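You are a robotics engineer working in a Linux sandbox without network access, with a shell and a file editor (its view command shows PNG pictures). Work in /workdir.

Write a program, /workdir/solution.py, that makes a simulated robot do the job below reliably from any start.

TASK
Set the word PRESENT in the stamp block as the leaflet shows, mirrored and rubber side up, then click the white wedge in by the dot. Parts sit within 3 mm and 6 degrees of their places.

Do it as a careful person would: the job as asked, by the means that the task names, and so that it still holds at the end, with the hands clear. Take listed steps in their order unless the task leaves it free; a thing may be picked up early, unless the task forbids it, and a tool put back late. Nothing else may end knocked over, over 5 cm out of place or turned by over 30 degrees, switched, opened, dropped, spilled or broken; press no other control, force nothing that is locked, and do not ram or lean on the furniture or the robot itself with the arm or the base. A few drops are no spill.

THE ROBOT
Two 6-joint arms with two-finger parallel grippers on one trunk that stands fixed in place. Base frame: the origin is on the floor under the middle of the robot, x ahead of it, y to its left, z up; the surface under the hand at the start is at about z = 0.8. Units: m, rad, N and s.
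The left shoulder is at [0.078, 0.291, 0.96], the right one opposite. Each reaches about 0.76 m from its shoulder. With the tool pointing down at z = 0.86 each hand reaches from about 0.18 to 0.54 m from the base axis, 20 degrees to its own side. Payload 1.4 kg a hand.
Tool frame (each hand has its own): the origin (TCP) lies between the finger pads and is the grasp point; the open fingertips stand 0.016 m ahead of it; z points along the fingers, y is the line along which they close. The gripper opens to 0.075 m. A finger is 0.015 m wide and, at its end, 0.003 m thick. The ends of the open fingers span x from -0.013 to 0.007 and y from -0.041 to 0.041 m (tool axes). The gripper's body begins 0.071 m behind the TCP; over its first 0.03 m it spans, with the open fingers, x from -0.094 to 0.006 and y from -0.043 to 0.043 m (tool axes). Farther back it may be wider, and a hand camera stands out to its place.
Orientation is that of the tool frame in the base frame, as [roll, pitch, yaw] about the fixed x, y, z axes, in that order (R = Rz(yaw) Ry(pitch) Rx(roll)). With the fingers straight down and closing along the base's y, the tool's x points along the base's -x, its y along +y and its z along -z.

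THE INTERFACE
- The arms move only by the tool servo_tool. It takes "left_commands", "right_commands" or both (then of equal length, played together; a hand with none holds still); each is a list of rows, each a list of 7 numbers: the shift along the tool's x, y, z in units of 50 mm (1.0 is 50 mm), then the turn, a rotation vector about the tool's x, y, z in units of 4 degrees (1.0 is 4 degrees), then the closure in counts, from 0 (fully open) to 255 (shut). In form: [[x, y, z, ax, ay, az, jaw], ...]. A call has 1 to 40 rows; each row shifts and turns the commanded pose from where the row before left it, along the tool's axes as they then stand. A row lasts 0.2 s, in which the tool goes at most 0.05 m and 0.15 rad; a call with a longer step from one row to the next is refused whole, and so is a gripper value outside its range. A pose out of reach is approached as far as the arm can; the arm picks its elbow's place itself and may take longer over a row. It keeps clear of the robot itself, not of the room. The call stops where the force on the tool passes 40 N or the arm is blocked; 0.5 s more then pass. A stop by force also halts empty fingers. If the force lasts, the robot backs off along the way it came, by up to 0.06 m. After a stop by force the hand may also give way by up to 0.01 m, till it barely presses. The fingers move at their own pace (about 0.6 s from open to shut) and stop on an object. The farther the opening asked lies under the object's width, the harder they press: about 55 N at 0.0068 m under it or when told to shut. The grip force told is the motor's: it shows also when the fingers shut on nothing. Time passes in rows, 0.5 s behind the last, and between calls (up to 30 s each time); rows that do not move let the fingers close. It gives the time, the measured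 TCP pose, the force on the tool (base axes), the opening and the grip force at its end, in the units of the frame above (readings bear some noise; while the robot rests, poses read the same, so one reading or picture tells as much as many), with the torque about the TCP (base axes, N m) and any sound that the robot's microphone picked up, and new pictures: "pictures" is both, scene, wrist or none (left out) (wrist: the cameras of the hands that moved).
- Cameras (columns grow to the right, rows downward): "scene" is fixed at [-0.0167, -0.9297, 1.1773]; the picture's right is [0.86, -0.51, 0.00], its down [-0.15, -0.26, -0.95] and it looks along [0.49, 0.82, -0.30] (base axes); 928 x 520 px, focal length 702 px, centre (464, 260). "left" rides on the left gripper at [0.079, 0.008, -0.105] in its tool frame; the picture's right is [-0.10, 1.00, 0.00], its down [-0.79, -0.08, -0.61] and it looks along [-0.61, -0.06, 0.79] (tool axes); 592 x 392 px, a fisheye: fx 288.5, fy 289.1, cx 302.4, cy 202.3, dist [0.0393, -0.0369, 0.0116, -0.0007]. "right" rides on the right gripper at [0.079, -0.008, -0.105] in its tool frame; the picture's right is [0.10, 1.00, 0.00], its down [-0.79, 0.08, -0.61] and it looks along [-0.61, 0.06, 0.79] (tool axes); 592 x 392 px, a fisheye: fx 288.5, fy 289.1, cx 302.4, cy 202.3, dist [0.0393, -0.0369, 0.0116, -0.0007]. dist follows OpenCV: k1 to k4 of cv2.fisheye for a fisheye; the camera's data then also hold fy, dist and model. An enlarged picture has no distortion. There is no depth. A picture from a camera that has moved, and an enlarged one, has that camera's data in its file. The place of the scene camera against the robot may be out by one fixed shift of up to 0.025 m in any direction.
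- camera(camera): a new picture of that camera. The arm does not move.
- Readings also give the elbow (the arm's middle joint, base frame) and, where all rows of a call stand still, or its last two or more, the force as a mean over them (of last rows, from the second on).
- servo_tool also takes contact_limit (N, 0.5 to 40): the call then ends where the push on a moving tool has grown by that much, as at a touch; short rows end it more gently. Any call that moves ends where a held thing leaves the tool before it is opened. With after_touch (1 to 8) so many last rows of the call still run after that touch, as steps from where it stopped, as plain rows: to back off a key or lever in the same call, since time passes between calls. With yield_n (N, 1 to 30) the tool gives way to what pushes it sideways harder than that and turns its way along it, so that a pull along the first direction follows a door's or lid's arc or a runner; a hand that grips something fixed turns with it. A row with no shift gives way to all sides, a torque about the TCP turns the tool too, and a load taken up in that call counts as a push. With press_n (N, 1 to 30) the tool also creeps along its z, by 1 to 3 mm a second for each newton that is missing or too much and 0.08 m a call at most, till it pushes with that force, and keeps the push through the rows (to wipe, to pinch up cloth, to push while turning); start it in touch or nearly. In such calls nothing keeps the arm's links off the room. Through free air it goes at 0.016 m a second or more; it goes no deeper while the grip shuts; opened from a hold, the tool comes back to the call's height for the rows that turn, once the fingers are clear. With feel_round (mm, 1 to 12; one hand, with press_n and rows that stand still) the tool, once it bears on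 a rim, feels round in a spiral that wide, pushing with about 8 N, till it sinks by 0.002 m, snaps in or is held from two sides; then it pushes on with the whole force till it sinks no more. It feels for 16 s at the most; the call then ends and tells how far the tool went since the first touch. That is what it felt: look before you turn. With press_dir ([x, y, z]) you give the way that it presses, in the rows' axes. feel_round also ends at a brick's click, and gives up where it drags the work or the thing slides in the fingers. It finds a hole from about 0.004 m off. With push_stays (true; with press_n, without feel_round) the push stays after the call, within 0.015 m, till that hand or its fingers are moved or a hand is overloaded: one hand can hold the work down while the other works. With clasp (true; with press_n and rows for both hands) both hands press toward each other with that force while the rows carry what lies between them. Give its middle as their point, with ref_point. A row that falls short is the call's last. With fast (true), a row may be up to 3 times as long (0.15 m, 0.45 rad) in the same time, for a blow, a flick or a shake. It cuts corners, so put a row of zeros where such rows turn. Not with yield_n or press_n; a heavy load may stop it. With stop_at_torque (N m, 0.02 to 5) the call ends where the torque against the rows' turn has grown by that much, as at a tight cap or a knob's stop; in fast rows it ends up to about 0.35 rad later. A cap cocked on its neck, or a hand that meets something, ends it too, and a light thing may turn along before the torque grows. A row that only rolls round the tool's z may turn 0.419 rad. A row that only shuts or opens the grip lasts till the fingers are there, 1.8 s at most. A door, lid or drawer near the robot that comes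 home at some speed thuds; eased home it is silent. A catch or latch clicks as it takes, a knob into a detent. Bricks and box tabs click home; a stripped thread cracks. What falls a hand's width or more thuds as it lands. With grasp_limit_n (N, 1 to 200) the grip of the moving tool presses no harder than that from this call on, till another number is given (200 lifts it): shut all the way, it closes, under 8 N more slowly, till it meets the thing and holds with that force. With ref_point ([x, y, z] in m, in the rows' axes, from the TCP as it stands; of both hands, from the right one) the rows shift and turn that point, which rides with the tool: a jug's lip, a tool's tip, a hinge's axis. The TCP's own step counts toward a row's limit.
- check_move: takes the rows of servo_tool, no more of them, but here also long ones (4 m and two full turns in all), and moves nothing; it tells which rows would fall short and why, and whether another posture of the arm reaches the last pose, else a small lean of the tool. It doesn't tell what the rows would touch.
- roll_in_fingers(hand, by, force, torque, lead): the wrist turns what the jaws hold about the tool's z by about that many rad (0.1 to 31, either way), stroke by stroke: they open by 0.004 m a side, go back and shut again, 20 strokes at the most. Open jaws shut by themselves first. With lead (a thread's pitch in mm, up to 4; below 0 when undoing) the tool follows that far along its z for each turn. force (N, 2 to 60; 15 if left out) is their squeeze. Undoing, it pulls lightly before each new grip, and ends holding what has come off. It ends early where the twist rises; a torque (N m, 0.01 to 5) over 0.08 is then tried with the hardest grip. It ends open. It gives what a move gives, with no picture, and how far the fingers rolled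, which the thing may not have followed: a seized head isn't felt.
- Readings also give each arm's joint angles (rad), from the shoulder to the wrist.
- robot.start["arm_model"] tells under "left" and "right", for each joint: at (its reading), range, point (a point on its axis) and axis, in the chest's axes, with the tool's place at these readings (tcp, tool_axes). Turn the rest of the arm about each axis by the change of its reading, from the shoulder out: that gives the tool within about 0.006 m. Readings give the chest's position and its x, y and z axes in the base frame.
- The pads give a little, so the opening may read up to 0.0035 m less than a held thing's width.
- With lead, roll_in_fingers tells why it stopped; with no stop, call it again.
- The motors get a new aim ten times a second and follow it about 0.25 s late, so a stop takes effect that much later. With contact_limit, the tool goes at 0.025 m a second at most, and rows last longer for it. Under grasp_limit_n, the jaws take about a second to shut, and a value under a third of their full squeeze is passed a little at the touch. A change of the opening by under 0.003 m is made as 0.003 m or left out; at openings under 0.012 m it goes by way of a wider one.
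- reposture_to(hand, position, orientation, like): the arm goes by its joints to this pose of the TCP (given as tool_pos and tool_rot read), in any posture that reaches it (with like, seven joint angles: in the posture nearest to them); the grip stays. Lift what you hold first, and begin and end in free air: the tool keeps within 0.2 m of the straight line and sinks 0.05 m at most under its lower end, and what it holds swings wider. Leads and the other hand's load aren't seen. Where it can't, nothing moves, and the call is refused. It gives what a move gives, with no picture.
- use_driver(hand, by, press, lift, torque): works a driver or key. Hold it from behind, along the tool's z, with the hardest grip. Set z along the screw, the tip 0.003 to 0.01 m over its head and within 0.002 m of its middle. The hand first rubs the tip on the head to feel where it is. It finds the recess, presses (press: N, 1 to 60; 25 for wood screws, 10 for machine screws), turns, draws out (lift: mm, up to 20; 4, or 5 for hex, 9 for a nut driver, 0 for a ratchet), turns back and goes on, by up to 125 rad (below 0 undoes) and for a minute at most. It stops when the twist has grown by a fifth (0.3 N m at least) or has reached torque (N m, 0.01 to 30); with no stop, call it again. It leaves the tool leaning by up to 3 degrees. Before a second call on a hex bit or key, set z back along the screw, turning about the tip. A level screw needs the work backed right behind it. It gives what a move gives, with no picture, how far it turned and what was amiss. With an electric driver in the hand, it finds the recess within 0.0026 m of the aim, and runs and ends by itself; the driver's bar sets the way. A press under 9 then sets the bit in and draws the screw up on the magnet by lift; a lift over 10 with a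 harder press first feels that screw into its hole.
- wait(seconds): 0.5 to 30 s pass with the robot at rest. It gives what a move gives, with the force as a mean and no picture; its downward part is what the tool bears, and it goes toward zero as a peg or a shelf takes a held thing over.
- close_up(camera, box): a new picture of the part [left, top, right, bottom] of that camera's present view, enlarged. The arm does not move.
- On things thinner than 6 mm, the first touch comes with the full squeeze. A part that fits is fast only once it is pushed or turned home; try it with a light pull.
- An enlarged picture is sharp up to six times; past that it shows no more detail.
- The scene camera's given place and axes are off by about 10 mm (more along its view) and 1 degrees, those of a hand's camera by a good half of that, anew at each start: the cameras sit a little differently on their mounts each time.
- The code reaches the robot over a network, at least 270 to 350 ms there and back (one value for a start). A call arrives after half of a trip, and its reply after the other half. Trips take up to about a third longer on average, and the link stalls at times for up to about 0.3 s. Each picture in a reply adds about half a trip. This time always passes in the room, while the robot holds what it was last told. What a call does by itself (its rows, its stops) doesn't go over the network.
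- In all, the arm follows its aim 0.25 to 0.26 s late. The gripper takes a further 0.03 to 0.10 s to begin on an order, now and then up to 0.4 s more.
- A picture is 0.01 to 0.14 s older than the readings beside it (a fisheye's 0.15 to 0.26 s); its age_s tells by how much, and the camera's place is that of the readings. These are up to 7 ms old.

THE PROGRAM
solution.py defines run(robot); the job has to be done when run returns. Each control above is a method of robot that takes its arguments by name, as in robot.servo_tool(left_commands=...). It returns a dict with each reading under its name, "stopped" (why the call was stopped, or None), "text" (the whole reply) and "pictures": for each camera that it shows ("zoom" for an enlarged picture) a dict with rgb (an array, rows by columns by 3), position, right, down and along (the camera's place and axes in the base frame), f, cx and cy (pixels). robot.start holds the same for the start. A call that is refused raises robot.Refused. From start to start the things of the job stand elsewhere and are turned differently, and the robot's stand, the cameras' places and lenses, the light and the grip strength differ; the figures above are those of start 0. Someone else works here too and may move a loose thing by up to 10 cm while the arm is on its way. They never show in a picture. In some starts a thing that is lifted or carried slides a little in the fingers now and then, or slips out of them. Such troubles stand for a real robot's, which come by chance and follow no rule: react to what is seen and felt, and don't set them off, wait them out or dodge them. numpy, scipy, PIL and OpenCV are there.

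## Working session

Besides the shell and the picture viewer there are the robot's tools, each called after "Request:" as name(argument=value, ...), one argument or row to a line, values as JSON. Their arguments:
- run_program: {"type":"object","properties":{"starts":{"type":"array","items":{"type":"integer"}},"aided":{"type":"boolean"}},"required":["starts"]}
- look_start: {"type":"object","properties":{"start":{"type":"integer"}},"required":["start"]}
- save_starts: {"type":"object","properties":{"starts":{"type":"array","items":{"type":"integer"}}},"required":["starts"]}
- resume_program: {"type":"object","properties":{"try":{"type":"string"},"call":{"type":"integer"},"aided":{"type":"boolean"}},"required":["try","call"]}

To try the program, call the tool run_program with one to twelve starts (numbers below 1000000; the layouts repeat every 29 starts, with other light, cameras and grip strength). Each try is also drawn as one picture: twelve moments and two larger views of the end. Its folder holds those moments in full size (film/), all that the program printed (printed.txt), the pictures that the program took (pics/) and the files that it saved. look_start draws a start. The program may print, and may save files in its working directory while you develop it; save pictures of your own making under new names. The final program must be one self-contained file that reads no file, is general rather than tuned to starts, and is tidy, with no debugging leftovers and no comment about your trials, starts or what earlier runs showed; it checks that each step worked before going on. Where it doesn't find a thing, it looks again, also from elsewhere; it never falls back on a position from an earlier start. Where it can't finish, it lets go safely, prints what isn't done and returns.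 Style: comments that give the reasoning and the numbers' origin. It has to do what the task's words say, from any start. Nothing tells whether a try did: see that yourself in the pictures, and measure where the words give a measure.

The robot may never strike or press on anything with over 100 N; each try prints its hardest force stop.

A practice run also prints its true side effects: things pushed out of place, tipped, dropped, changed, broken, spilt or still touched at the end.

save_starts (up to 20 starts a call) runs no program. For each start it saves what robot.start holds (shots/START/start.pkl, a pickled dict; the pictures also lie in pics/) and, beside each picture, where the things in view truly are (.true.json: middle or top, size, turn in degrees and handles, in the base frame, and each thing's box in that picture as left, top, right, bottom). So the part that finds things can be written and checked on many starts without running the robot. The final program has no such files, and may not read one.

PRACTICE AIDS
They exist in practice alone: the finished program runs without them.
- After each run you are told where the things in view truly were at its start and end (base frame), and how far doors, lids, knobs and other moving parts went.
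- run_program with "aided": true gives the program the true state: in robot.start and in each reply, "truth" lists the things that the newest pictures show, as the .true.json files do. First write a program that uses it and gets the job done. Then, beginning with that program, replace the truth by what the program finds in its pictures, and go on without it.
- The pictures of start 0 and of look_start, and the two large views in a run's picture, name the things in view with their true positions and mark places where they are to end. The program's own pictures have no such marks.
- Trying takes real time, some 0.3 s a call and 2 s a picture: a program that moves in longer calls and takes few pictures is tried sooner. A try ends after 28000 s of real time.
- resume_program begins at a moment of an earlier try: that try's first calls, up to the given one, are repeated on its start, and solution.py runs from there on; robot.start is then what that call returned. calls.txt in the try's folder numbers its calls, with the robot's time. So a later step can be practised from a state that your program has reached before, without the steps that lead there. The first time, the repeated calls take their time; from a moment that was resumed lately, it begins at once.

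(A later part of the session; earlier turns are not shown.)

```bash
cd /workdir && cat src/7_hand.py src/8_plan.py
```

```text
# ---------------------------------------------------------------------------------------------
# One arm with its gripper and camera
# ---------------------------------------------------------------------------------------------

class Setback(Exception):
    """A step did not work out; the job looks again and goes on from what it finds."""


FULL_OPENING = 0.075
# A moving joint trails its command by its friction. Measured in slow steps (rad): the middle of
# that band, and its half width.
LAG_MIDDLE = np.array([0, -0.003, -0.0015, 0, 0, 0])
LAG = np.array([0.005, 0.017, 0.004, 0.0065, 0.008, 0.0065])
# How far the readings may be out before any picture: each joint's zero, the arm's base against
# the block, and a rest at the tool that changes with the posture.
ERROR_SPREAD = np.r_[[0.035] * 6, [0.012] * 3, 0.01, 0.01, 0.04, [0.0015] * 3, [0.007] * 3]


class Hand:
    """Moves one arm, and learns from its pictures where that arm truly is."""

    def __init__(self, robot, side):
        self.robot, self.side = robot, side
        self.mount = nominal_mount(side)
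        self.base = np.eye(4)                      # the base frame in the block's, once that is found
        self.errors, self.covariance = np.zeros(18), np.diag(ERROR_SPREAD ** 2)
        self.read(robot.start)
        self.aim = self.command = self.pictured = self.joints
        self.heading = np.zeros(6)                 # to which side of its friction band each joint leans
        self.in_step = False                       # whether command is what the robot aims at
        self.jaw = FULL_OPENING
        self.load = None                           # the held part, and its pose in the tool frame
        self.home = ik(side, pose(attitude(0, 8), (0.24, 0.33 * SIDES[side], 1.03)))

    # ----- Where the arm is

    def read(self, reply):
        self.reply = reply
        turn = Rotation.from_euler("xyz", reply[f"{self.side}_tool_rot"]).as_matrix()
        self.reading = pose(turn, reply[f"{self.side}_tool_pos"])
        self.joints = ik(self.side, self.reading)
        self.opening = reply[f"{self.side}_opening"]

    def tool_at(self, q, errors=None):
        errors = self.errors if errors is None else errors
        return twist(errors[..., 6:12]) @ self.base @ fk(self.side, q + errors[..., :6]) @ twist(errors[..., 12:])

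    @property
    def tool(self):
        return self.tool_at(self.joints)

    def solve(self, T):
        """The joint readings at which the tool truly stands at T."""
        base = twist(self.errors[6:12]) @ self.base
        return ik(self.side, inv(base) @ T @ inv(twist(self.errors[12:]))) - self.errors[:6]

    def clearances(self, q, room, opening, load=None):
        """The gap between the room and each ball of the arm, the hand and its load."""
        chain = links(self.side, q + self.errors[:6])
        base = twist(self.errors[6:12]) @ self.base
        balls = hand_balls(opening)
        if load:
            corners = grid((-1, 0, 1), (-1, 0, 1), (-1, 1)) * load[0].half
            balls = np.vstack([balls, np.c_[apply(load[1], corners), np.zeros(len(corners))]])
        groups = [(self.tool_at(q), balls)] + [(base @ chain[k], group) for k, group in ARM_BALLS.items()]
        points = np.concatenate([apply(T, group[:, :3]) for T, group in groups], -2)
        return room.gaps(points) - np.concatenate([group[:, 3] for _, group in groups])

    def strain(self, T, room, opening, lift=0.03):
        """A cost of tool poses: nil with room all round, infinite where the arm cannot stand or
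        cannot rise straight up by lift."""
        q = self.solve(T)
        slack = np.minimum(joint_room(q), joint_room(self.solve(pose(p=lift * UP) @ T)))
        cost = np.full(len(T), np.inf)
        # 0.05 rad leave room for the friction band and for small corrections.
        ok = np.flatnonzero(slack > 0.05)
        for chunk in np.array_split(ok, len(ok) // 1500 + 1) if len(ok) else []:
            gaps = self.clearances(q[chunk], room, opening)
            cost[chunk] = np.where(gaps.min(1) > 0.001, 0.25 * (ramp(gaps, 0.008, 0) ** 2).sum(1), np.inf)
        return cost + ramp(slack, 0.2, 0.05) ** 2

    # ----- Seeing

    def view_of(self, picture):
        fingers = carried(inv(self.mount), finger_solids(self.opening))
        return View(picture, self.tool @ self.mount, fingers)

    def picture(self):
        return self.robot.camera(camera=self.side)["pictures"][self.side]

    def look(self, solids):
        """A new picture, placed by the block and board in it."""
        view = self.view_of(self.picture())
        self.place(view, solids)
        return view

    def place(self, view, solids):
        """Fits a view to the block and lets a Kalman filter put the misfit down to the arm's errors."""
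        kept = np.r_[np.ones(12), [np.exp(-norm(self.joints - self.pictured) / 0.5) * 0.9] * 6]
        self.errors = self.errors * kept
        self.covariance = self.covariance * np.outer(kept, kept) + np.diag((1 - kept ** 2) * ERROR_SPREAD ** 2)
        self.pictured = self.joints
        view.pose = self.tool @ self.mount
        slopes = untwist(self.tool_at(self.joints, self.errors + 1e-5 * np.eye(18)) @ inv(self.tool)).T * 1e5
        before = slopes @ self.covariance @ slopes.T
        unsure = np.trace(before[:3, :3]) > 0.008 ** 2
        for rough in (True,) if unsure else (False, True):
            shift, after, share = fit_fixture(view, before, solids, rough)
            if share > 0.68:
                gain = self.covariance @ slopes.T @ np.linalg.inv(before)
                self.errors = self.errors + gain @ untwist(inv(shift))
                self.covariance = self.covariance - gain @ (before - after) @ gain.T
                view.pose, view.placed = inv(shift) @ view.pose, True
                break
        view.balance()
        log("  place", self.side, "share %.2f" % share, "rough" * rough, (untwist(inv(self.tool) @ shift @ self.tool) * 1e3).round(1))
        return view.placed

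    def enlarge(self, view, point, size):
        """A close-up of size (m) across round a point of the view just taken."""
        half = int(np.clip(view.scale(point) * size * 500, 48, 190))
        limit = np.array(view.rgb.shape[1::-1]) - half
        x, y = np.clip(view.pixels(point), half, limit).astype(int).tolist()
        reply = self.robot.close_up(camera=self.side, box=[x - half, y - half, x + half, y + half])
        zoom = View(reply["pictures"]["zoom"], view.pose, view.fingers)
        zoom.board_colour = view.board_colour
        return zoom

    # ----- Moving

    def rows(self, commands):
        T = fk(self.side, np.vstack([self.command, commands]))
        steps = untwist(inv(T[:-1]) @ T[1:])
        jaw = round(255 * (1 - self.jaw / FULL_OPENING))
        return np.c_[steps[:, :3] / 0.05, np.degrees(steps[:, 3:]) / 4, np.full(len(steps), jaw)].tolist()

    def send(self, commands, **options):
        """Plays joint commands, a row each. A stop ends it with a Setback."""
        for first in range(0, len(commands), 40):
            batch = commands[first:first + 40]
            self.read(self.robot.servo_tool(**{f"{self.side}_commands": self.rows(batch)}, **options))
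            self.command = batch[-1]
            if self.reply["stopped"]:
                self.rest()
                raise Setback(f"the {self.side} arm stopped: {self.reply['stopped']}")

    def rest(self):
        """After the robot has moved by its own rules, its aim is only known to be near the reading."""
        self.aim = self.command = self.joints
        self.heading, self.in_step = np.zeros(6), False

    def get_in_step(self):
        """Rows are relative, so in free air the aim is set anew by an absolute move on the spot."""
        q = np.clip(self.command, JOINT_LOW + 0.02, JOINT_HIGH - 0.02)
        T = fk(self.side, q)
        try:
            self.read(self.robot.reposture_to(
                hand=self.side, position=T[:3, 3].tolist(), like=self.reply[f"{self.side}_joint angles"],
                orientation=Rotation.from_matrix(T[:3, :3]).as_euler("xyz").tolist()))
            self.command, self.in_step = q, True
        except self.robot.Refused:
            pass

    def between(self, a, b, step):
        """Joint angles from a (left out) to b, at most step and 0.13 rad apart at the tool."""
        T = fk(self.side, np.linspace(a, b, 9))
        moves = untwist(inv(T[:-1]) @ T[1:])
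        count = 8 * max(norm(moves[:, :3], axis=1).max() / step, norm(moves[:, 3:], axis=1).max() / 0.13)
        return np.linspace(a, b, int(count) + 2)[1:]

    def follow(self, path, step=0.04, trim=0.0):
        """Goes through joint readings, each command leading its joint by the friction band."""
        commands, start = [self.command], self.joints
        for q in path:
            self.heading = np.clip(self.heading + (q - start) / 0.004, -1, 1)
            lead = LAG_MIDDLE + LAG * self.heading + trim
            if len(commands) > 1 and step > 0.02:  # the arm trails by a row, and would cut the corner
                commands.append(commands[-1])
            commands.extend(self.between(commands[-1], np.clip(q + lead, JOINT_LOW + 0.015, JOINT_HIGH - 0.015), step))
            start = q
        self.aim = start
        self.send(commands[1:])

    def straight(self, T, step=0.012):
        """Moves the tool along a line to T."""
        start = self.tool
        move = untwist(inv(start) @ T)
        shares = np.linspace(0, 1, int(norm(move[:3]) / 0.012) + 2)[1:]
        path = self.solve(start @ twist(shares[:, None] * move))
        if joint_room(path).min() < -0.1:
            raise Setback("a pose is out of reach")
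        self.follow(path, step)

    def settle(self, T, tolerance, point=(0, 0, 0.012), tries=5):
        """Corrects until a point of the tool is within tolerance (x, y, z) of its place at T."""
        q, trim = self.solve(T), np.zeros(6)
        for attempt in range(tries + 1):
            miss = apply(self.tool, [point])[0] - apply(T, [point])[0]
            log("  settle", attempt, (miss * 1e3).round(1), ((q - self.joints) * 1e3).round())
            if (np.abs(miss) < tolerance).all() or attempt == tries:
                return miss
            # A joint that is still short of where it was heading has more friction than allowed for.
            short = q - self.joints
            trim = np.where(short * self.heading > 0, trim + 0.7 * short * (norm(q - self.aim) < 0.02), 0.5 * trim)
            self.follow([q], trim=trim.clip(-0.03, 0.03))

    def rise(self, height):
        """Goes straight up, as far as the joints allow."""
        path = self.solve(pose(p=np.linspace(0, height, 5)[1:, None] * UP) @ self.tool)
        path = path[path[:, 2] > 0.3]
        if len(path):
            self.follow(np.clip(path, JOINT_LOW + 0.02, JOINT_HIGH - 0.02), 0.015)

    def set_jaw(self, opening):
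        self.jaw = min(opening, FULL_OPENING)
        self.send([self.command] * 2)

    def route(self, goal, room):
        """The shortest of some simple joint paths to the goal that keeps clear of the room."""
        start, opening = self.joints, max(self.opening, self.jaw)

        def raised(q, height):
            above = self.solve(pose(p=height * UP) @ self.tool_at(q))
            return np.clip(above if above[2] > 0.3 else q, JOINT_LOW + 0.03, JOINT_HIGH - 0.03)

        def keeps_clear(a, b):
            qs = np.vstack([a, self.between(a, b, 0.012)])
            gaps = self.clearances(qs, room, opening, self.load)
            # 15 mm all round while travelling; near the ends, as much as there is there.
            tools = self.tool_at(qs)[:, :3, 3]
            needed = np.full(gaps.shape, 0.015)
            for place, there in ends:
                needed = np.minimum(needed, there - 0.003 + 0.2 * norm(tools - place, axis=1)[:, None])
            return (gaps > needed).all()

        ends = [(self.tool_at(q)[:3, 3], self.clearances(q, room, opening, self.load)) for q in (start, goal)]
        s = SIDES[self.side]
        middles = self.solve(pose(attitude(-25 * s, np.array([15, 25, 25, 25])),
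                                  [(-0.1, 0.06 * s, 0.12), (-0.08, 0, 0.16), (-0.15, 0.02 * s, 0.2), (-0.04, -0.05 * s, 0.12)]))
        middles = [[]] + [[q] for q in middles if joint_room(q) > 0.03] + [[raised((start + goal) / 2, 0.06)]]
        heights = (0, 0.03, 0.07)
        paths = [[raised(start, up)] * (up > 0) + middle + [raised(goal, down)] * (down > 0) + [goal]
                 for up, middle, down in product(heights, middles, heights)]
        known = {}
        for path in sorted(paths, key=lambda path: norm(np.diff([start] + path, axis=0), axis=1).sum()):
            for a, b in zip([start] + path, path):
                key = a.tobytes() + b.tobytes()
                if key not in known:
                    known[key] = keeps_clear(a, b)
                if not known[key]:
                    break
            else:
                return path
        raise Setback(f"the {self.side} arm has no free way")

    def travel(self, goal, room):
        if not self.in_step:
            self.get_in_step()
        self.follow(self.route(goal, room))
# ---------------------------------------------------------------------------------------------
# Planning grasps
# ---------------------------------------------------------------------------------------------

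GRASP_STEP = rad(5)
SPARE_OPENING = 0.016                              # 8 mm beside each finger on the way down
INSERT_DEPTH = 0.0065                              # deep enough for the slot to guide a part that is let go
INSERT_GAP = 0.005                                 # between a stamp going in and its neighbour
# Turns about the closing line, in grasp steps, from which a part let go still falls onto the face
# that was meant, and their costs. Even the wedge on its narrow foot tips over only at 20 degrees.
ASKEW = [(0, 0.0), (1, 0.3), (-1, 0.3), (2, 0.9), (-2, 0.9)]


class Grasps:
    """All the tool's orientations in a part's frame: the line that it closes along, which way
    round, and its turn about that line. Lines 0 to 2 are the part's axes; the others are the
    diagonals of its faces, which serve to fetch it from where no hand can stand square to it."""

    def __init__(self, part):
        diagonals = [unit(part.half * signs) for s in (1, -1) for signs in ((1, s, 0), (1, 0, s), (0, 1, s))]
        turns, widths = [], []
        for line in list(np.eye(3)) + diagonals:
            z = np.eye(3)[np.abs(line).argmin()]
            about = Rotation.from_rotvec(np.outer(np.arange(72) * GRASP_STEP, line)).as_matrix()
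            turns += [about @ np.c_[np.cross(y, z), y, z] for y in (line, -line)]
            widths.append(np.ptp(part.skin @ line))
        self.turns, self.widths = np.vstack(turns), np.array(widths)
        self.lines = np.repeat(np.arange(len(widths)), 144)


def tilt_of(R):
    """How far the fingers lean toward the camera's side, in degrees."""
    return np.degrees(np.arctan2(-R[..., 2, 0], -R[..., 2, 2]))


def usable(R):
    """Whether the tool may stand so by the table: beyond -40 degrees its heel touches, beyond 55
    its camera. Its fingers must also close about level."""
    return (np.abs(tilt_of(R) - 7.5) < 48) & (np.abs(R[..., 2, 1]) < 0.45)


def grasp_pose(part, T, turn, width, start=None):
    """The tool's pose, turned as given in the part's frame, that takes a part at T by its top
    11 mm or so; and how far the fingertips then reach below that top. The pads start over the
    part's middle, or at start (part's frame), and are drawn up from there."""
    heights = apply(T, part.skin)[..., 2]
    top, bottom = heights.max(-1), heights.min(-1)
    tips = np.vstack([(TIP + [0, y, 0]) * [1, s, 1] for s in (1, -1) for y in (width / 2, (width + SPARE_OPENING) / 2)])
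    tool = T @ pose(turn, turn @ [0.002, 0, -0.01] if start is None else start)
    corners = apply(tool, tips)
    under = np.max([ground(corners + offset) for offset in grid((-0.002, 0.002), (-0.002, 0.002), [0])], 0)
    wanted = bottom + np.clip(top - bottom - 0.011, 0, 0.012)
    rise = np.maximum(wanted - corners[..., 2].min(-1), (under + 0.0035 - corners[..., 2]).max(-1)).clip(0)
    upward = UP - tool[..., :3, 1] * tool[..., 2:3, 1]             # within the plane between the fingers
    tool[..., :3, 3] += upward * (rise / upward[..., 2])[..., None]
    return tool, top - corners[..., 2].min(-1) - rise


def grasp_costs(hand, part, grasps, poses, room):
    """The cost of each grasp for a part at each of the poses."""
    R = poses[:, None, :3, :3] @ grasps.turns
    costs = np.full(R.shape[:2], np.inf)
    for line, width in enumerate(grasps.widths):
        which, grasp = np.nonzero(usable(R) & (grasps.lines == line))
        if len(which):
            tools, depth = grasp_pose(part, poses[which], grasps.turns[grasp], width)
            costs[which, grasp] = (hand.strain(tools, room, width + SPARE_OPENING)
                                   + np.where(depth > 0.006, ramp(depth, 0.01, 0.006), np.inf)
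                                   + 0.3 * ramp(np.abs(tilt_of(tools[:, :3, :3])), 15, 50) ** 2
                                   + 4 * np.abs(tools[:, 2, 1]) + 0.5 * (line == 2) + 1.5 * (line > 2))
    return costs


def slot_poses(part, y):
    """The part's poses in the slot: letter upright as seen from the robot, and for a part that is
    alike either way also half turned."""
    yaws = rad([-90, 90][:1 + part.symmetric])
    return pose(rot(2, yaws), (0, y, part.half[2] - INSERT_DEPTH))


def insertion_strain(hand, tools, room):
    """The camera must see the slot from above, so leaning toward it costs."""
    return hand.strain(tools, room, 2 * PART_Y + 0.002, 0.035) + ramp(tilt_of(tools[:, :3, :3]), 15, 50)


def free_places(room, count=7):
    """Well-spread places on the board with the most room round them."""
    points = grid(np.arange(-0.11, 0.051, 0.01), np.arange(-0.2, 0.201, 0.01), [BOARD_Z])
    ring = np.vstack([[0, 0, 0]] + [rot(2, np.arange(12) * np.pi / 6) @ [r, 0, 0] for r in (0.012, 0.026, 0.04, 0.055)])
    blocked = room.gaps(points[:, None] + ring + 0.006 * UP) < 0.004
    radius = np.where(blocked, norm(ring, axis=1), 0.07).min(1) + 0.01 * (1 - blocked.mean(1))
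    places = []
    while len(places) < count and radius.max() > 0.025:
        places.append(points[radius.argmax()])
        radius[norm(points - places[-1], axis=1) < 0.055] = 0
    return np.array(places).reshape(-1, 3)


class Plan:
    """The cheapest chain of grasps that takes a part from where it lies into the slot, by way of
    set-downs on free places of the board where one grasp does not do."""

    def __init__(self, hands, part, y, rooms, tried):
        self.part, self.goals, grasps = part, slot_poses(part, y), Grasps(part)
        faces = [np.eye(3)]
        if part.pose[2, 2] < 0.8:                  # it needs turning over, maybe in two goes
            faces += [rot(1, np.pi / 2), rot(1, -np.pi / 2)] + [rot(0, np.pi / 2), rot(0, -np.pi / 2)] * bool(part.colour)
        if part.pose[2, 2] < -0.5:
            faces.append(rot(0, np.pi))
        turns = (rot(2, rad(np.arange(0, 360, 30)))[:, None] @ faces).reshape(-1, 3, 3)
        self.stops = part.settled(pose(turns, free_places(rooms[0])[:, None]).reshape(-1, 4, 4))
        standing = part.settled(pose(p=(-0.08, 0, 0)))

        take, put, insert = [], [], []
        for hand, room in zip(hands, rooms):
            costs = grasp_costs(hand, part, grasps, np.concatenate([self.stops, part.pose[None]]), room)
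            take.append(costs)
            by_turn = costs[:-1].reshape(len(self.stops), -1, 72)
            put.append(np.min([np.roll(by_turn, k, 2) + extra for k, extra in ASKEW], 0).reshape(costs[:-1].shape))
            insert.append(np.full(len(grasps.turns), np.inf))
            ok = usable(grasps.turns) & (grasps.lines == 1)
            held = inv(standing) @ grasp_pose(part, standing, grasps.turns[ok], 2 * PART_Y)[0]
            insert[-1][ok] = np.min([insertion_strain(hand, goal @ held, room) for goal in self.goals], 0)
        take, put, insert = np.hstack(take), np.hstack(put), np.hstack(insert)

        # Each grasp costs 2. onward: the cost of going on with a grasp once the part is held in it.
        onward = insert
        for _ in range(4):
            self.remaining = 2 + (take[:-1] + onward).min(1)
            onward = np.minimum(insert, (put + self.remaining[:, None]).min(0))
        total = take[-1] + onward
        for hand, turn in tried:                   # after a failure, prefer another way
            alike = np.einsum("gij,ij->g", part.pose[:3, :3] @ grasps.turns, turn) > 2.85
            total.reshape(len(hands), -1)[hands.index(hand), alike] += 1.5
        best = total.argmin()
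        grasp = best % len(grasps.turns)
        self.cost, self.hand = total[best], hands[best // len(grasps.turns)]
        self.turn, self.square = grasps.turns[grasp], grasps.lines[grasp] < 3
        self.width = grasps.widths[grasps.lines[grasp]]
        # The fingers must sit high enough on the part for the way that it will stand next, too.
        after = standing if onward[best] == insert[best] else self.stops[(put[:, best] + self.remaining).argmin()]
        self.start = (inv(after) @ grasp_pose(part, after, self.turn, self.width)[0])[:3, 3]

    def tool(self):
        """The tool's pose for the first grasp, from the part's latest pose."""
        return grasp_pose(self.part, self.part.pose, self.turn, self.width, self.start)[0]

    def destination(self, held, room):
        """For the part as it truly sits in the hand: the cost of going on, whether that is straight
        into the slot, and the pose to bring it to."""
        across = abs(held[1, 1]) > 0.97            # held by the faces that meet the slot's walls
        direct = insertion_strain(self.hand, self.goals @ inv(held), room) if across else [np.inf]
        options = [(np.min(direct), True, self.goals[np.argmin(direct)])]
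        for k, extra in ASKEW:
            turned = inv(held)[:3, :3] @ rot(1, k * GRASP_STEP) @ held[:3, :3]
            poses = self.part.settled(self.stops @ pose(turned))
            tools = poses @ inv(held)
            ok = np.flatnonzero(usable(tools[:, :3, :3]) & np.isfinite(self.remaining))
            if len(ok):
                costs = self.hand.strain(tools[ok], room, self.width + 0.012) + extra + self.remaining[ok]
                options.append((costs.min(), False, poses[ok[costs.argmin()]]))
        return min(options, key=lambda option: option[0])
```

```bash
cd /workdir && cat src/9_job.py
```

```text
# ---------------------------------------------------------------------------------------------
# The job
# ---------------------------------------------------------------------------------------------

class Bench:
    """What is known of the things on the table, and the looking that keeps it true."""

    def __init__(self, robot):
        self.hands = [Hand(robot, side) for side in SIDES]
        self.hand = self.hands[0]                  # the one at work; the other waits at home
        self.word = [Part(*entry) for entry in WORD]
        self.parts = self.word + [Part(*entry) for entry in SPARES]
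        self.leaflet = None
        self.ruled_out = []                        # colours and places that proved to be no part

    def others(self, part=None):
        return [other for other in self.parts if other.pose is not None and other is not part]

    def solids(self, part=None):
        """The block, the board and all parts but this one."""
        return FIXTURE.solids + [carried(other.pose, [other.solid])[0] for other in self.others(part)]

    def room(self, part=None, hand=None):
        other = self.hands[(hand or self.hand) is self.hands[0]]
        return Room(self.others(part), self.leaflet, other.tool_at(other.home))

    def use(self, hand):
        if hand is not self.hand:
            self.hand.travel(self.hand.home, self.room())
            self.hand = hand

    # ----- The first look round

    def leave_start(self):
        """Brings both hands home, away from the leaflet's stand, which is as high as they are."""
        for hand in self.hands:
            hand.get_in_step()
            start = hand.reading
            x, y, z = start[:3, 3]
            places = []
            if z < 0.95:
                # A low hand has the leaning sheet over it or before it, and steps out first.
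                places = [(x, y + 0.11, z), (x - 0.1, y + 0.11, z + 0.1)] if x > 0.4 else [(x - 0.06, y, z)]
                places.append((min(x - 0.06, 0.28), places[-1][1], 1.03))
            hand.follow([ik(hand.side, pose(start[:3, :3], place)) for place in places] + [hand.home], 0.025)

    def calibrate(self, hand):
        """Finds the camera's true place on the gripper, against several backgrounds if need be."""
        mounts = []
        for shift in (None, (0, 0), (0.04, -0.08), (-0.03, -0.04), (0.04, 0)):
            if shift is None:
                picture = hand.robot.start["pictures"][hand.side]
            else:
                place = (shift[0], shift[1] * SIDES[hand.side], 0)
                hand.follow([ik(hand.side, pose(p=place) @ fk(hand.side, hand.home))])
                picture = hand.picture()
            mounts += [mount for mount in [fit_mount(picture, hand.side, hand.opening)] if mount is not None]
            if len(mounts) == 2:
                break
        if not mounts:
            raise Setback(f"the {hand.side} camera does not show the fingers clearly")
        hand.mount = mounts[0] @ twist(untwist(inv(mounts[0]) @ mounts[-1]) / 2)

    def find_block(self):
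        """Looks for the block with the left hand, from one high place after another."""
        left, right = self.hands
        for x, y, yaw in ((0.36, 0.12, -25), (0.33, 0.03, -10), (0.33, 0.22, -10), (0.4, 0.2, -45), (0.27, 0.1, 0)):
            left.follow([ik(left.side, pose(attitude(yaw, 10), (x, y, 0.99)))])
            picture = left.picture()
            for guess in guess_block(left.view_of(picture)):
                left.base = inv(guess)
                view = left.view_of(picture)
                if left.place(view, FIXTURE.solids):
                    right.base = left.base
                    return view
            left.base = np.eye(4)
        raise Setback("the stamp block was not found")

    def survey(self):
        self.leave_start()
        for hand in self.hands:
            self.calibrate(hand)
        views = [self.find_block(), self.hands[1].look(FIXTURE.solids)]
        self.leaflet, match = find_leaflet(views)
        log("leaflet", self.leaflet[:2, 3], match)
        self.notice(views[0])
        for point in ((-0.05, 0.1, BOARD_Z), (-0.05, -0.13, BOARD_Z)):
            self.go_and_see(np.array(point), 0.27)
            self.look()
        # The two Es are alike; the first goes to the one that lies on the same side as its neighbours.
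        first, second = (part for part in self.word if part.name == "E")
        if first.pose is not None and second.pose is not None and first.pose[1, 3] > second.pose[1, 3]:
            first.pose, second.pose = second.pose, first.pose

    # ----- Looking for parts

    def go_and_see(self, point, distance, wanted=UP, seen_from=(), part=None):
        """Brings a camera to where it sees a point from about the wanted direction, and from
        elsewhere than before."""
        yaws, tilts, offs = grid(np.arange(-120, 121, 15), np.arange(-35, 21, 5), (4, 12, 20)).T
        R = attitude(yaws, tilts)
        options = []
        for hand in self.hands:
            # The point is to show so many degrees above the picture's middle, where the fingers end.
            rays = (R @ hand.mount[:3, :3] @ rot(0, rad(offs)))[..., 2]
            room = self.room(hand=hand)
            for reach in (distance, 1.2 * distance):
                eyes = point - reach * rays
                tools = pose(R, eyes - R @ hand.mount[:3, 3])
                q = hand.solve(tools)
                ok = np.flatnonzero(joint_room(q) > 0.06)
                ok = ok[hand.clearances(q[ok], room, FULL_OPENING).min(1, initial=1) > 0.02]
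                # Seen from 20 degrees aside, a part shows its sides as well as its top.
                cost = ((np.arccos(-rays[ok] @ wanted) - rad(20)) / rad(20)) ** 2
                for eye in seen_from:
                    cost += 4 * ramp(norm(rays[ok] - unit(point - eye), axis=1), 0.6, 0.2)
                block = apply(inv(tools[ok] @ hand.mount), grid([0], (-BLOCK_Y, 0, BLOCK_Y), [0]))
                slopes = block[..., :2] / block[..., 2:].clip(0.01)
                cost += 1 - ((np.abs(slopes[..., 0]) < 1.2) & (np.abs(slopes[..., 1] + 0.25) < 0.45)).mean(1)
                cost += 0.4 * norm(q[ok] - hand.joints, axis=1) + 0.7 * (hand is not self.hand) + 0.5 * (reach > distance)
                options += [(c, hand, q[k], eyes[k]) for c, k in zip(cost, ok)]
        solids = self.solids(part)
        for _, hand, q, eye in sorted(options, key=lambda option: option[0]):
            if part is None or not hidden(eye, point[None], solids)[0]:
                self.use(hand)
                hand.jaw = FULL_OPENING
                hand.travel(q, self.room())
                return
        raise Setback("no camera can be brought to see that place")

    def look(self):
        """A picture by the hand at work, from which all that is known is brought up to date."""
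        hand = self.hand
        held = [carried(hand.tool @ hand.load[1], [hand.load[0].solid])[0]] if hand.load else []
        view = hand.look(self.solids() + held)
        if view.placed:
            self.notice(view, held)
        return view

    def notice(self, view, held=()):
        """Forgets loose parts that are no longer where they were, and looks for the missing ones."""
        loose = [part for part in self.parts if not part.seated and not (self.hand.load and self.hand.load[0] is part)]
        for part in loose:
            if part.pose is None or not part.colour:
                continue
            solids, middle = self.solids(part) + list(held), part.pose[:3, 3]
            if view.scale(middle) < 0.9 or view.sees(apply(part.pose, part.skin[::7]), solids).mean() < 0.6:
                continue
            points = middle + grid(*[(-0.006, 0, 0.006)] * 3)
            if view.likeness(sample(view.rgb, view.pixels(np.vstack([points, apply(part.pose, part.spots)]))), part.colour)[BODY].mean() < 0.06:
                log("  gone", part.name, middle)
                part.pose = None
            elif view.scale(middle) > 1.35 * part.detail:
                self.adopt(part, view, [middle], solids)
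        missing = [part for part in loose if part.pose is None]
        spots = colour_spots(view, {part.colour for part in missing}) if missing else {}
        for part in missing:
            taken = [other.pose[:3, 3] for other in self.others() if other.colour == part.colour]
            taken += [place for colour, place in self.ruled_out if colour == part.colour]
            places = [spot for spot in spots[part.colour] if all(norm(spot - place) > 0.02 for place in taken)]
            self.adopt(part, view, places, self.solids(part) + list(held))

    def adopt(self, part, view, places, solids):
        """Takes the best pose near any of the places as the part's, if it is good enough for a wide picture."""
        score, T = max((locate([view], part, place, 10, solids)[0] for place in places),
                       key=lambda pair: pair[0], default=(0, None))
        if score > 0.5:
            part.pose, part.detail = T, view.scale(T[:3, 3])
            log("  adopt", part.name, "%.2f" % score, describe(T))

    def search(self, part):
        """Looks over the board and the table round it until something like the part turns up."""
        for distance in (0.27, 0.2):
            for x, y in ((0.02, -0.15), (-0.1, -0.15), (-0.12, 0.0), (-0.1, 0.15), (0.02, 0.15), (0.06, 0)):
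                self.go_and_see(np.array([x, y, BOARD_Z]), distance)
                view = self.look()
                if part.pose is None and not part.colour:
                    self.scan_paper(part, view)
                if part.pose is not None:
                    return
        self.ruled_out.clear()
        raise Setback(f"the {part.name} was not found")

    def scan_paper(self, wedge, view):
        """On the white paper round the board the wedge shows by its edges alone, so close-ups of
        that strip are searched."""
        strip = outline(rectangle(BOARD_X + 0.022, BOARD_Y + 0.022, TABLE_Z + 0.008, BOARD_MID), 0.035)[:, :3]
        strip = strip[view.sees(strip, self.solids()) & (norm(strip - view.eye, axis=1) < 0.33)]
        best = 0.55
        while len(strip):
            middle = strip[norm(strip - view.eye, axis=1).argmin()]
            near = norm(strip - middle, axis=1) < 0.04
            zoom = self.hand.enlarge(view, middle, 0.16)
            for place in strip[near]:
                score, T = locate([zoom], wedge, place, 24, self.solids())[0]
                log("  scan", place, "%.2f" % score, describe(T))
                if score > best and all(norm(T[:3, 3] - spot) > 0.01 for _, spot in self.ruled_out):
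                    best, wedge.pose, wedge.detail = score, T, zoom.scale(place)
            strip = strip[~near]

    def inspect(self, part):
        """Finds how a part lies, in close-ups from as many sides as it takes to be sure."""
        zooms = []
        for _ in range(7):
            if part.pose is None:
                zooms = []
                self.search(part)
            wanted = unit(UP + 0.8 * part.pose[:3, 2] * bool(part.colour))
            self.go_and_see(part.pose[:3, 3], 0.17, wanted, [zoom.eye for zoom in zooms], part)
            before = part.pose[:3, 3]
            view = self.look()
            if part.pose is None or norm(part.pose[:3, 3] - before) > 0.025:
                zooms = []
                continue
            zooms.insert(0, self.hand.enlarge(view, part.pose[:3, 3], 0.075))
            solids = self.solids(part)
            found = locate(zooms, part, part.pose[:3, 3], 12, solids)
            for axis in range(3):                  # the same box, the other way round
                T = fit_resting(zooms, part, found[0][1] @ pose(rot(axis, np.pi)), solids)
                found.append((agreement(zooms, part, T, solids).mean() - 0.03 * (lean(T) > 0.1), T))
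            score, T = max(found, key=lambda pair: pair[0])
            rival = max(other for other, A in found + [(0, pose(p=UP))] if difference(part, A, T) > 0.005)
            log("inspect", part.name, self.hand.side, "%.2f rival %.2f" % (score, rival), describe(T), show(zooms[0], part, T))
            if score < 0.55:
                self.ruled_out.append((part.colour, part.pose[:3, 3]))
                part.pose = None
                continue
            part.pose, part.detail = T, zooms[0].scale(T[:3, 3])
            if score - rival > 0.05 or len(zooms) == 3:
                return
        raise Setback(f"the {part.name} could not be made out")


class Job(Bench):
    """Takes the parts to the slot, one after the other."""

    def check_place(self, part):
        """Refines a part's pose from where the hand stands, just before it is gripped."""
        view = self.look()
        if part.pose is None:
            raise Setback(f"the {part.name} has been moved")
        zoom, solids = self.hand.enlarge(view, part.pose[:3, 3], 0.06), self.solids(part)
        T = fit_resting([zoom], part, part.pose, solids)
        score = agreement([zoom], part, T, solids).mean()
        if score < 0.65:
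            rivals = [pair for pair in locate([zoom], part, part.pose[:3, 3], 10, solids) if pair[0] > score + 0.08]
            score, T = (rivals + [(score, T)])[0]
        log("check", part.name, "%.2f" % score, "%.1f" % (difference(part, T, part.pose) * 1e3), show(zoom, part, T))
        moved = difference(part, T, part.pose) > 0.007
        part.pose = T
        if moved or score < 0.45:
            raise Setback(f"the {part.name} is not as it was")

    def check_load(self):
        """Finds how the held part sits in the fingers now, and gives its pose."""
        hand = self.hand
        part, held = hand.load
        if hand.opening < hand.jaw + 0.002:
            raise Setback(f"the {part.name} has slipped out")
        view = self.look()
        tool = hand.tool
        zoom, solids = hand.enlarge(view, (tool @ held)[:3, 3], 0.06), self.solids()
        # Between flat pads it can only slide along them and turn about the line of closing.
        play = 0.02 if np.abs(held[1, :3]).max() > 0.97 else 0.15
        prior = firmness((0.004, 0.0006, 0.002, play, 0.15, play), tool[:3, :3])
        best = (0, None)
        for guess in [(0, 0, 0)] + list(product((0, -0.004, 0.004), (0, 0.004, -0.004), (0, -0.17, 0.17, -0.35, 0.35)))[1:]:
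            start = tool @ twist((guess[0], 0, guess[1], 0, guess[2], 0)) @ held
            T = fit_part([zoom], part, start, lambda _: start, prior, solids)
            best = max(best, (agreement([zoom], part, T, solids).mean(), T), key=lambda pair: pair[0])
            if best[0] > 0.68:
                break
        log("load", part.name, "%.2f" % best[0], (untwist(inv(tool) @ best[1] @ inv(held)) * 1e3).round(1), describe(best[1]), show(zoom, part, best[1]))
        if best[0] > 0.45:
            hand.load = (part, inv(tool) @ best[1])
        return tool @ hand.load[1]

    def pick(self, plan):
        hand, part = self.hand, plan.part
        hand.jaw = plan.width + SPARE_OPENING
        hand.travel(hand.solve(pose(p=0.03 * UP) @ plan.tool()), self.room())
        self.check_place(part)
        hand.straight(pose(p=0.022 * UP) @ plan.tool())
        hand.straight(plan.tool())
        self.check_place(part)
        hand.settle(plan.tool(), (0.0015, 0.0015, 0.0012), tries=3)
        held = inv(hand.tool) @ part.pose
        hand.set_jaw(plan.width - 0.009)           # the full squeeze
        log("grip", part.name, "%.1f of %.1f" % (hand.opening * 1e3, plan.width * 1e3), hand.reply[hand.side + "_grip_force"])
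        if not -0.0045 < hand.opening - plan.width < 0.002:
            raise Setback(f"the grip on the {part.name} missed")
        # The pads centre the part and turn its faces parallel to them.
        squaring = twist(np.r_[0, 0, 0, np.cross(held[:3, :3] @ plan.turn[:, 1], (0, 1, 0)) * plan.square])
        hand.load, part.pose = (part, pose(squaring[:3, :3] @ held[:3, :3], held[:3, 3] * [1, 0, 1])), None
        hand.rise(0.03)
        self.check_load()

    def let_go(self):
        """Opens the fingers a little and draws them straight up."""
        hand = self.hand
        if hand.load:
            part, held = hand.load
            part.pose, part.detail, hand.load = part.settled(flattened(hand.tool @ held)), 0, None
        hand.set_jaw(hand.opening + 0.012)
        hand.rise(0.035)

    def carry(self, T):
        hand = self.hand
        hand.travel(hand.solve(T @ inv(hand.load[1])), self.room())

    def put_down(self, T):
        hand = self.hand
        self.carry(pose(p=0.022 * UP) @ T)
        before = hand.load[1]
        self.check_load()
        part, held = hand.load
        T = part.settled(T @ inv(before) @ held)   # a slip in the fingers must not turn the hand
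        hand.straight(T @ inv(held))
        hand.settle(T @ inv(held), (0.004, 0.004, 0.001), tries=2)
        self.let_go()

    def insert(self, goal, place):
        """Lowers the held part into the slot at goal and slides it along to its place (y)."""
        hand, part = self.hand, self.hand.load[0]

        def tool(T):
            return T @ inv(hand.load[1])

        def foot(T):
            return apply(T, [-part.half[2] * UP])[0]

        self.carry(pose(p=(INSERT_DEPTH + 0.022) * UP) @ goal)
        self.check_load()
        over = pose(p=(INSERT_DEPTH + 0.003) * UP) @ goal
        hand.straight(tool(pose(p=0.016 * UP) @ over))
        for attempt in range(4):
            hand.straight(tool(over))
            for _ in range(4):
                hand.settle(tool(over), (0.0006, 0.0012, 0.0015), foot(hand.load[1]), tries=3)
                T = self.check_load()
                miss, turn = foot(T) - foot(over), untwist(T @ inv(over))[3:]
                log("over", (miss * 1e3).round(1), np.degrees(turn).round(1))
                if (np.abs(miss) < (0.0008, 0.002, 0.003)).all() and norm(turn) < rad(2.5):
                    break
            hand.straight(tool(goal), 0.004)
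            hand.settle(tool(goal), (0.01, 0.01, 0.0015), foot(hand.load[1]), tries=2)
            T = self.check_load()
            log("down", ((foot(T) - foot(goal)) * 1e3).round(1), np.degrees(untwist(T @ inv(goal))[3:]).round(1), hand.reply[hand.side + "_force"])
            if foot(T)[2] < -0.0035:
                break
        else:
            raise Setback(f"the {part.name} does not go into the slot")
        for push in (0.002, 0.004) * bool(part.colour):
            hand.straight(tool(pose(goal[:3, :3], (0, place + push, goal[2, 3]))), 0.004)
            T = self.check_load()
            log("slid", ((foot(T) - [0, place, 0]) * 1e3).round(1), hand.reply[hand.side + "_force"])
            if T[1, 3] > place - 0.0007:
                break
        self.let_go()
        part.pose = pose(goal[:3, :3], (0, T[1, 3], SLOT_Z + part.half[2]))
        part.seated = True

    def place_of(self, part):
        """The y of a part's middle in the finished row."""
        widths = [2 * other.half[0] for other in self.word[:self.word.index(part)]]
        return SLOT_Y - sum(widths) - part.half[0]

    def set_part(self, part):
        place = self.place_of(part)
        entry = place - (INSERT_GAP if part.colour else 0.0006)
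        tried = []
        for _ in range(10):
            try:
                self.inspect(part)
                plan = Plan(self.hands, part, entry, [self.room(part, hand) for hand in self.hands], tried)
                log("plan", part.name, "%.2f" % plan.cost, plan.hand.side, plan.turn[:, 1], "tilt %.0f" % tilt_of(plan.tool()[:3, :3]))
                if not np.isfinite(plan.cost):
                    raise Setback(f"no grasp reaches the {part.name}")
                tried.append((plan.hand, plan.tool()[:3, :3]))
                self.use(plan.hand)
                self.pick(plan)
                tried.clear()
                cost, direct, T = plan.destination(self.hand.load[1], self.room())
                log("destination", "%.2f" % cost, direct, describe(T))
                if not np.isfinite(cost):
                    raise Setback(f"the {part.name} sits badly in the fingers")
                if direct:
                    self.insert(T, place)
                    return
                self.put_down(T)
            except Setback as setback:
                log("SETBACK", setback)
                self.recover()
        raise Setback(f"the {part.name} could not be set")

    def recover(self):
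        """Frees the hand: what it still holds goes down where there is room."""
        hand = self.hand
        if hand.load and hand.opening < hand.jaw + 0.002:
            hand.load = None
        if not hand.load:
            self.let_go()
            return
        hand.rise(0.025)
        part, held = hand.load
        room = self.room()
        R = rot(2, rad(np.arange(0, 360, 15)))[:, None] @ flattened(hand.tool @ held)[:3, :3]
        poses = part.settled(pose(R, free_places(room)).reshape(-1, 4, 4))
        self.put_down(poses[hand.strain(poses @ inv(held), room, hand.opening + 0.01).argmin()])

    def press_wedge(self):
        wedge = self.word[-1]
        options = []
        for hand in self.hands:
            R = attitude(*grid(np.arange(-180, 180, 15), (0, -5, 5), [0]).T[:2])
            top = wedge.pose[:3, 3] + [0, -0.002, wedge.half[2] + 0.002]
            tools = pose(R, top - R @ [0, 0, 0.016])
            costs = hand.strain(tools, self.room(wedge, hand), 0.0) + 0.7 * (hand is not self.hand)
            options.append((costs.min(), hand, tools[costs.argmin()]))
        cost, hand, tool = min(options, key=lambda option: option[0])
        log("press", cost, hand.side, describe(tool))
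        self.use(hand)
        hand.jaw = 0.0
        hand.travel(hand.solve(pose(p=0.02 * UP) @ tool), self.room())
        self.look()
        hand.straight(pose(p=0.004 * UP) @ tool)
        hand.settle(pose(p=0.004 * UP) @ tool, (0.001, 0.001, 0.002))
        for force in (8, 15, 25):
            hand.send([hand.command] * 10, press_n=force)
            log("pressed", force, hand.tool[:3, 3], hand.reply["text"])
        hand.rest()
        hand.rise(0.04)
        self.look()

    def do(self):
        self.survey()
        for part in self.word:
            self.set_part(part)
        self.press_wedge()
        self.hand.travel(self.hand.home, self.room())


def run(robot):
    Job(robot).do()
```

```bash
cd /workdir && cat build.py devlog.py rec.py cases.py u7.py u1.py; nproc; free -g; ls runs
```

```text
import glob,sys,re
s='\n\n'.join(open(f).read().rstrip('\n')+'\n' for f in sorted(glob.glob('/workdir/src/*.py')))
open('/workdir/sol.py','w').write(s+'\nfrom devlog import log,describe,show\n')
def strip(s):
    out=[];depth=0
    for l in s.split('\n'):
        if depth or l.lstrip().startswith('log('):
            depth+=l.count('(')-l.count(')'); continue
        out.append(l)
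    return '\n'.join(out)
if 'final' in sys.argv: open('/workdir/solution.py','w').write(strip(s))
if 'dev' in sys.argv:
    open('/workdir/solution.py','w').write(s+"\nimport sys\nsys.path.insert(0,'/workdir')\nfrom devlog import log,describe,show\nimport rec,devlog\ndevlog.S=globals()\nrun=rec.wrap(run)\n")
import numpy as np,cv2,os,rec
np.set_printoptions(precision=3,suppress=True,linewidth=200)
S=None; N=[0]; QUIET=[False]; DIR=['dbg']
def sol():
    if S: return S
    import sol; return vars(sol)
def log(*a):
    if not QUIET[0]: print('[%d %.0f]'%(rec.NOW[0],rec.NOW[1]),*a)
def describe(T):
    return '(%.1f %.1f %.1f) yaw %.0f tilt %.0f'%(*(T[:3,3]*1e3),np.degrees(np.arctan2(T[1,0],T[0,0])),np.degrees(np.arccos(T[2,2].clip(-1,1))))
def show(V,part,T,size=.028,px=280):
    if QUIET[0]: return ''
    s=sol(); c=V.pixels(T[None,:3,3])[0]; r=V.scale(T[:3,3])*size*1e3; k=px/2/r
    im=cv2.warpAffine(V.rgb,np.array([[k,0,px/2-k*c[0]],[0,k,px/2-k*c[1]]]),(px,px),flags=cv2.INTER_CUBIC).clip(0,255).astype(np.uint8)[:,:,::-1].copy()
    for u in V.pixels(s['apply'](T,part.edges[s['shown_edges'](V,part,T,[])[0],:3])): cv2.circle(im,tuple(int(a*16) for a in (u-c)*k+px/2),16,(255,0,255),-1,cv2.LINE_AA,4)
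    F=s['FIXTURE']; P=F.edges[np.isin(F.names,('slot','rim')),:3]
    for u in V.pixels(P[V.sees(P,F.solids)]): cv2.circle(im,tuple(int(a*16) for a in np.clip((u-c)*k+px/2,-99,999)),14,(0,255,0),-1,cv2.LINE_AA,4)
    os.makedirs(DIR[0],exist_ok=True)
    import sys,pickle; fr=sys._getframe(1); J=fr.f_locals.get('self')
    with open(DIR[0]+'/cases.pkl','ab') as f: pickle.dump(dict(n=rec.NOW[0],kind=fr.f_code.co_name,name=part.name,colour=part.colour,T=T,pose=V.pose,fingers=V.fingers,board=V.board_colour,tool=J.hand.tool,side=J.hand.side,held=J.hand.load and J.hand.load[1],prior=part.pose,solids=J.solids(part),base=J.hand.base),f)
    cv2.imwrite('%s/%04d.jpg'%(DIR[0],rec.NOW[0]),im); return ''
"""dev wrapper: logs every call+reply (pictures by file reference) and redirects prints to log.txt"""
import pickle,sys,os,glob,time,numpy as np,cv2,traceback
NOW=[0,0.]
class Rec:
    def __init__(s,robot):
        s._r=robot; s.start=robot.start; s.Refused=robot.Refused; s._f=open('rec.pkl','wb'); s._n=0; s.n=0
        s._dump('start',{},robot.start)
    def _dump(s,name,kw,r):
        r=dict(r); pics={}
        for k,p in r.get('pictures',{}).items():
            p=dict(p); p['rgb']=cv2.imencode('.png',p['rgb'],[cv2.IMWRITE_PNG_COMPRESSION,1])[1]; pics[k]=p
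        r['pictures']=pics
        pickle.dump((name,kw,r),s._f); s._f.flush()
    def note(s,**kw): pickle.dump(('note',kw,{'pictures':{}}),s._f)
    def __getattr__(s,name):
        f=getattr(s._r,name)
        def g(**kw):
            s.n+=1
            try: r=f(**kw)
            except s.Refused as e:
                s._dump(name,kw,{'refused':str(e)}); print('REFUSED',name,e); raise
            NOW[0]=s.n; NOW[1]=r.get('t',NOW[1]); s._dump(name,kw,r); return r
        return g
def load(d):
    out=[]
    with open(d+'/rec.pkl','rb') as f:
        while True:
            try: out.append(pickle.load(f))
            except Exception: break
    return out
def decode(r):
    r=dict(r); r['pictures']={k:dict(p,rgb=cv2.imdecode(p['rgb'],1)) for k,p in r['pictures'].items()}; return r
def wrap(fn):
    def run(robot):
        out=sys.stdout; sys.stdout=open('log.txt','w',buffering=1); t=time.time(); c=time.process_time()
        try: fn(Rec(robot))
        except Exception: traceback.print_exc(file=sys.stdout); print(traceback.format_exc()[-600:],file=out)
        finally:
            print('real %.0f s, cpu %.0f s'%(time.time()-t,time.process_time()-c)); sys.stdout.close(); sys.stdout=out
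            print(''.join(open('log.txt').readlines()[-2:])[-300:])
    return run

class Replay:
    """plays a recorded try back to the program"""
    class Refused(Exception): pass
    class End(BaseException): pass
    def __init__(s,d,stop=10**9):
        s.L=[x for x in load(d) if x[0]!='note']; s.start=decode(s.L[0][2]); s.n=0; s.stop=stop
    def __getattr__(s,name):
        def g(**kw):
            s.n+=1
            if s.n>=len(s.L) or s.n>s.stop: raise s.End('end')
            n,k,r=s.L[s.n]
            if n!=name: raise s.End('diverged at %d: %s for %s'%(s.n,name,n))
            if 'refused' in r: raise s.Refused(r['refused'])
            NOW[0]=s.n; NOW[1]=r.get('t',NOW[1]); return decode(r)
        return g
import pickle,rec,numpy as np,os,data
import sol
from sol import *
PARTS={c:Part(n,c,w) for n,c,w in WORD+SPARES}
def cases(run,kinds=None):
    d='/workdir/runs/'+run; L=rec.load(d); f=open(d+('/dbg2' if os.path.exists(d+'/dbg2') else '/dbg')+'/cases.pkl','rb'); B=data.block(int(run.split('start')[1]))
    while True:
        try: c=pickle.load(f)
        except EOFError: return
        for k in range(c['n'],max(0,c['n']-3),-1):
            bl=[t for t in L[k][2].get('truth',[]) if t['name']=='stamp block']
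            if bl: B=np.array(bl[0]['centre'])+[0,0,.012]; break
        if kinds and c['kind'] not in kinds: continue
        r=rec.decode(L[c['n']][2]); V=View(list(r['pictures'].values())[0],c['pose'],c['fingers']); V.board_colour=c['board']
        tt=[t for t in r.get('truth',[]) if t['name'].startswith(c['colour']+' letter' if c['colour'] else 'locking')]
        tt=[dict(t,c=np.array(t['centre'])-B) for t in tt]; c['truth']=min(tt,key=lambda t:norm(t['c']-c['T'][:3,3]),default=None)
        c['view']=V; c['part']=PARTS[c['colour']]; c['run']=run; yield c
from cases import *
from devlog import describe
from u1 import draw
from mont import mont
import sys,time
ims=[];lab=[]; first=None
for c in cases(sys.argv[1]):
    V,part,tool=c['view'],c['part'],c['tool']
    if c['kind']=='check_place':
        h=inv(tool)@c['T']; h[1,3]=0; first=h; continue
    if c['kind']!='check_load' or not c['truth']: continue
    start=tool@first; solids=FIXTURE.solids
    prior=firmness((0.004,0.0006,0.002,.02,.15,.02),tool[:3,:3]); t0=time.time()
    T=fit_part([V],part,start,lambda _:start,prior,solids); t0=time.time()-t0
    a=agreement([V],part,T,solids); a0=agreement([V],part,c['T'],solids)
    print(c['n'],part.name,a.round(2),'old',a0.round(2),(untwist(inv(tool)@T@inv(first))*1e3).round(1)[[0,1,2,4]],'err',((T[:3,3]-c['truth']['c'])*1e3).round(1),'%.0f'%(np.degrees(np.arccos(T[2,2]))-c['truth']['tilt']),'%.3f'%V.grain)
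    ims.append(draw(V,part,T,px=250)); lab.append(c['n'])
mont(ims[::max(1,len(ims)//24)][:24],6,'m1.png',1,lab[::max(1,len(ims)//24)])
import pickle,time,sys,data,core
from sol import *
from mont import mont
np.set_printoptions(precision=3,suppress=True,linewidth=170)
fits=pickle.load(open('fits.pkl','rb')); F={(f['s'],f['i']):f for f in fits}
MT={(0,'left'):[-2.9,2.7,1.1],(0,'right'):[-1.7,2.4,-3.7],(1,'left'):[-2.2,0,5.1],(1,'right'):[6,.7,4],(2,'left'):[2.3,-4.9,3.6],(2,'right'):[.1,1.6,7.9],(3,'left'):[2.4,2.3,7],(3,'right'):[.5,-2.5,9.5],(7,'left'):[-1.9,-2.9,-4.9],(7,'right'):[5.3,-4,3.7],(11,'left'):[-1,-.6,-10.7],(11,'right'):[1,0,-4.7],(17,'left'):[-7.8,0,-12.8],(17,'right'):[-3.2,2,7.9]}
PARTS={c or 'locking':Part(n,c,w) for n,c,w in WORD+SPARES}
def mkview(s,v,f,base=None):
    h=v['h']; M=nominal_mount(h)@pose(p=np.array(MT[s,h])/1e3)
    V=View(v['p'],inv(f['X']),carried(inv(M),finger_solids(f['r'][h+'_opening'])))
    if base is None: V.balance()
    else: V.board_colour=base.board_colour
    return V
def draw(V,part,T,size=.024,px=300):
    c=V.pixels(T[None,:3,3])[0]; r=V.scale(T[:3,3])*size*1e3; k=px/2/r
    im=cv2.warpAffine(V.rgb,np.array([[k,0,px/2-k*c[0]],[0,k,px/2-k*c[1]]]),(px,px),flags=cv2.INTER_CUBIC).clip(0,255).astype(np.uint8)[:,:,::-1].copy()
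    for u in V.pixels(apply(T,part.edges[shown_edges(V,part,T,[])[0],:3])): cv2.circle(im,tuple(int(a*16) for a in (u-c)*k+px/2),18,(255,0,255),-1,cv2.LINE_AA,4)
    return im
if __name__=='__main__':
  ims=[];lab=[];rng=np.random.default_rng(0)
  for s in data.STARTS:
    VV={v['i']:v for v in data.views(s)}
    for i,v in VV.items():
        t=v['part']
        if not t or t['name'][:2] in('pi','pu') or (len(sys.argv)>2 and sys.argv[2] not in t['name']): continue
        f=F[s,i-2]; V0=mkview(s,VV[i-2],f); V=mkview(s,v,f,V0) if sys.argv[1]=='z' else V0; part=PARTS[t['name'].split()[0]]; c=np.array(t['centre'])-data.block(s)
        t0=time.time(); R=locate([V],part,c+np.r_[rng.uniform(-.005,.005,2),0],12,FIXTURE.solids); t0=time.time()-t0; T=R[0][1]
        alt=[sc for sc,A in R if difference(part,A,T)>.005]; tilt=np.degrees(np.arccos(T[2,2].clip(-1,1))); yaw=np.degrees(np.arctan2(T[1,0],T[0,0])); dy=(yaw-t['yaw']+180)%360-180
        if part.symmetric: dy=(dy+90)%180-90
        bad=norm(T[:3,3]-c)>.002 or abs(tilt-t['tilt'])>5 or (t['tilt']==0 and abs(dy)>3)
        if bad or t['tilt'] or R[0][0]<.75 or (alt and R[0][0]-alt[0]<.04):
            print(s,i,part.name,'BAD' if bad else '',((T[:3,3]-c)*1e3).round(1),'tilt %.0f/%d dyaw %.1f'%(tilt,t['tilt'],dy),agreement([V],part,T,FIXTURE.solids),'%.2f'%R[0][0],np.round(alt[:1],2),'%.2fs'%t0)
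            ims.append(draw(V,part,T));lab.append(f'{s} {i}')
  mont(ims[:24],6,'m1.png',1,lab)
2
               total        used        free      shared  buff/cache   available
Mem:               3           0           3           0           0           3
Swap:              0           0           0
002_start1
004_start2
005_start9
006_start0
006_start17
006_start9
007_start0
007_start1
007_start11
007_start17
007_start2
007_start3
007_start7
007_start9
008_start0
008_start9
009_start4
009_start9
```

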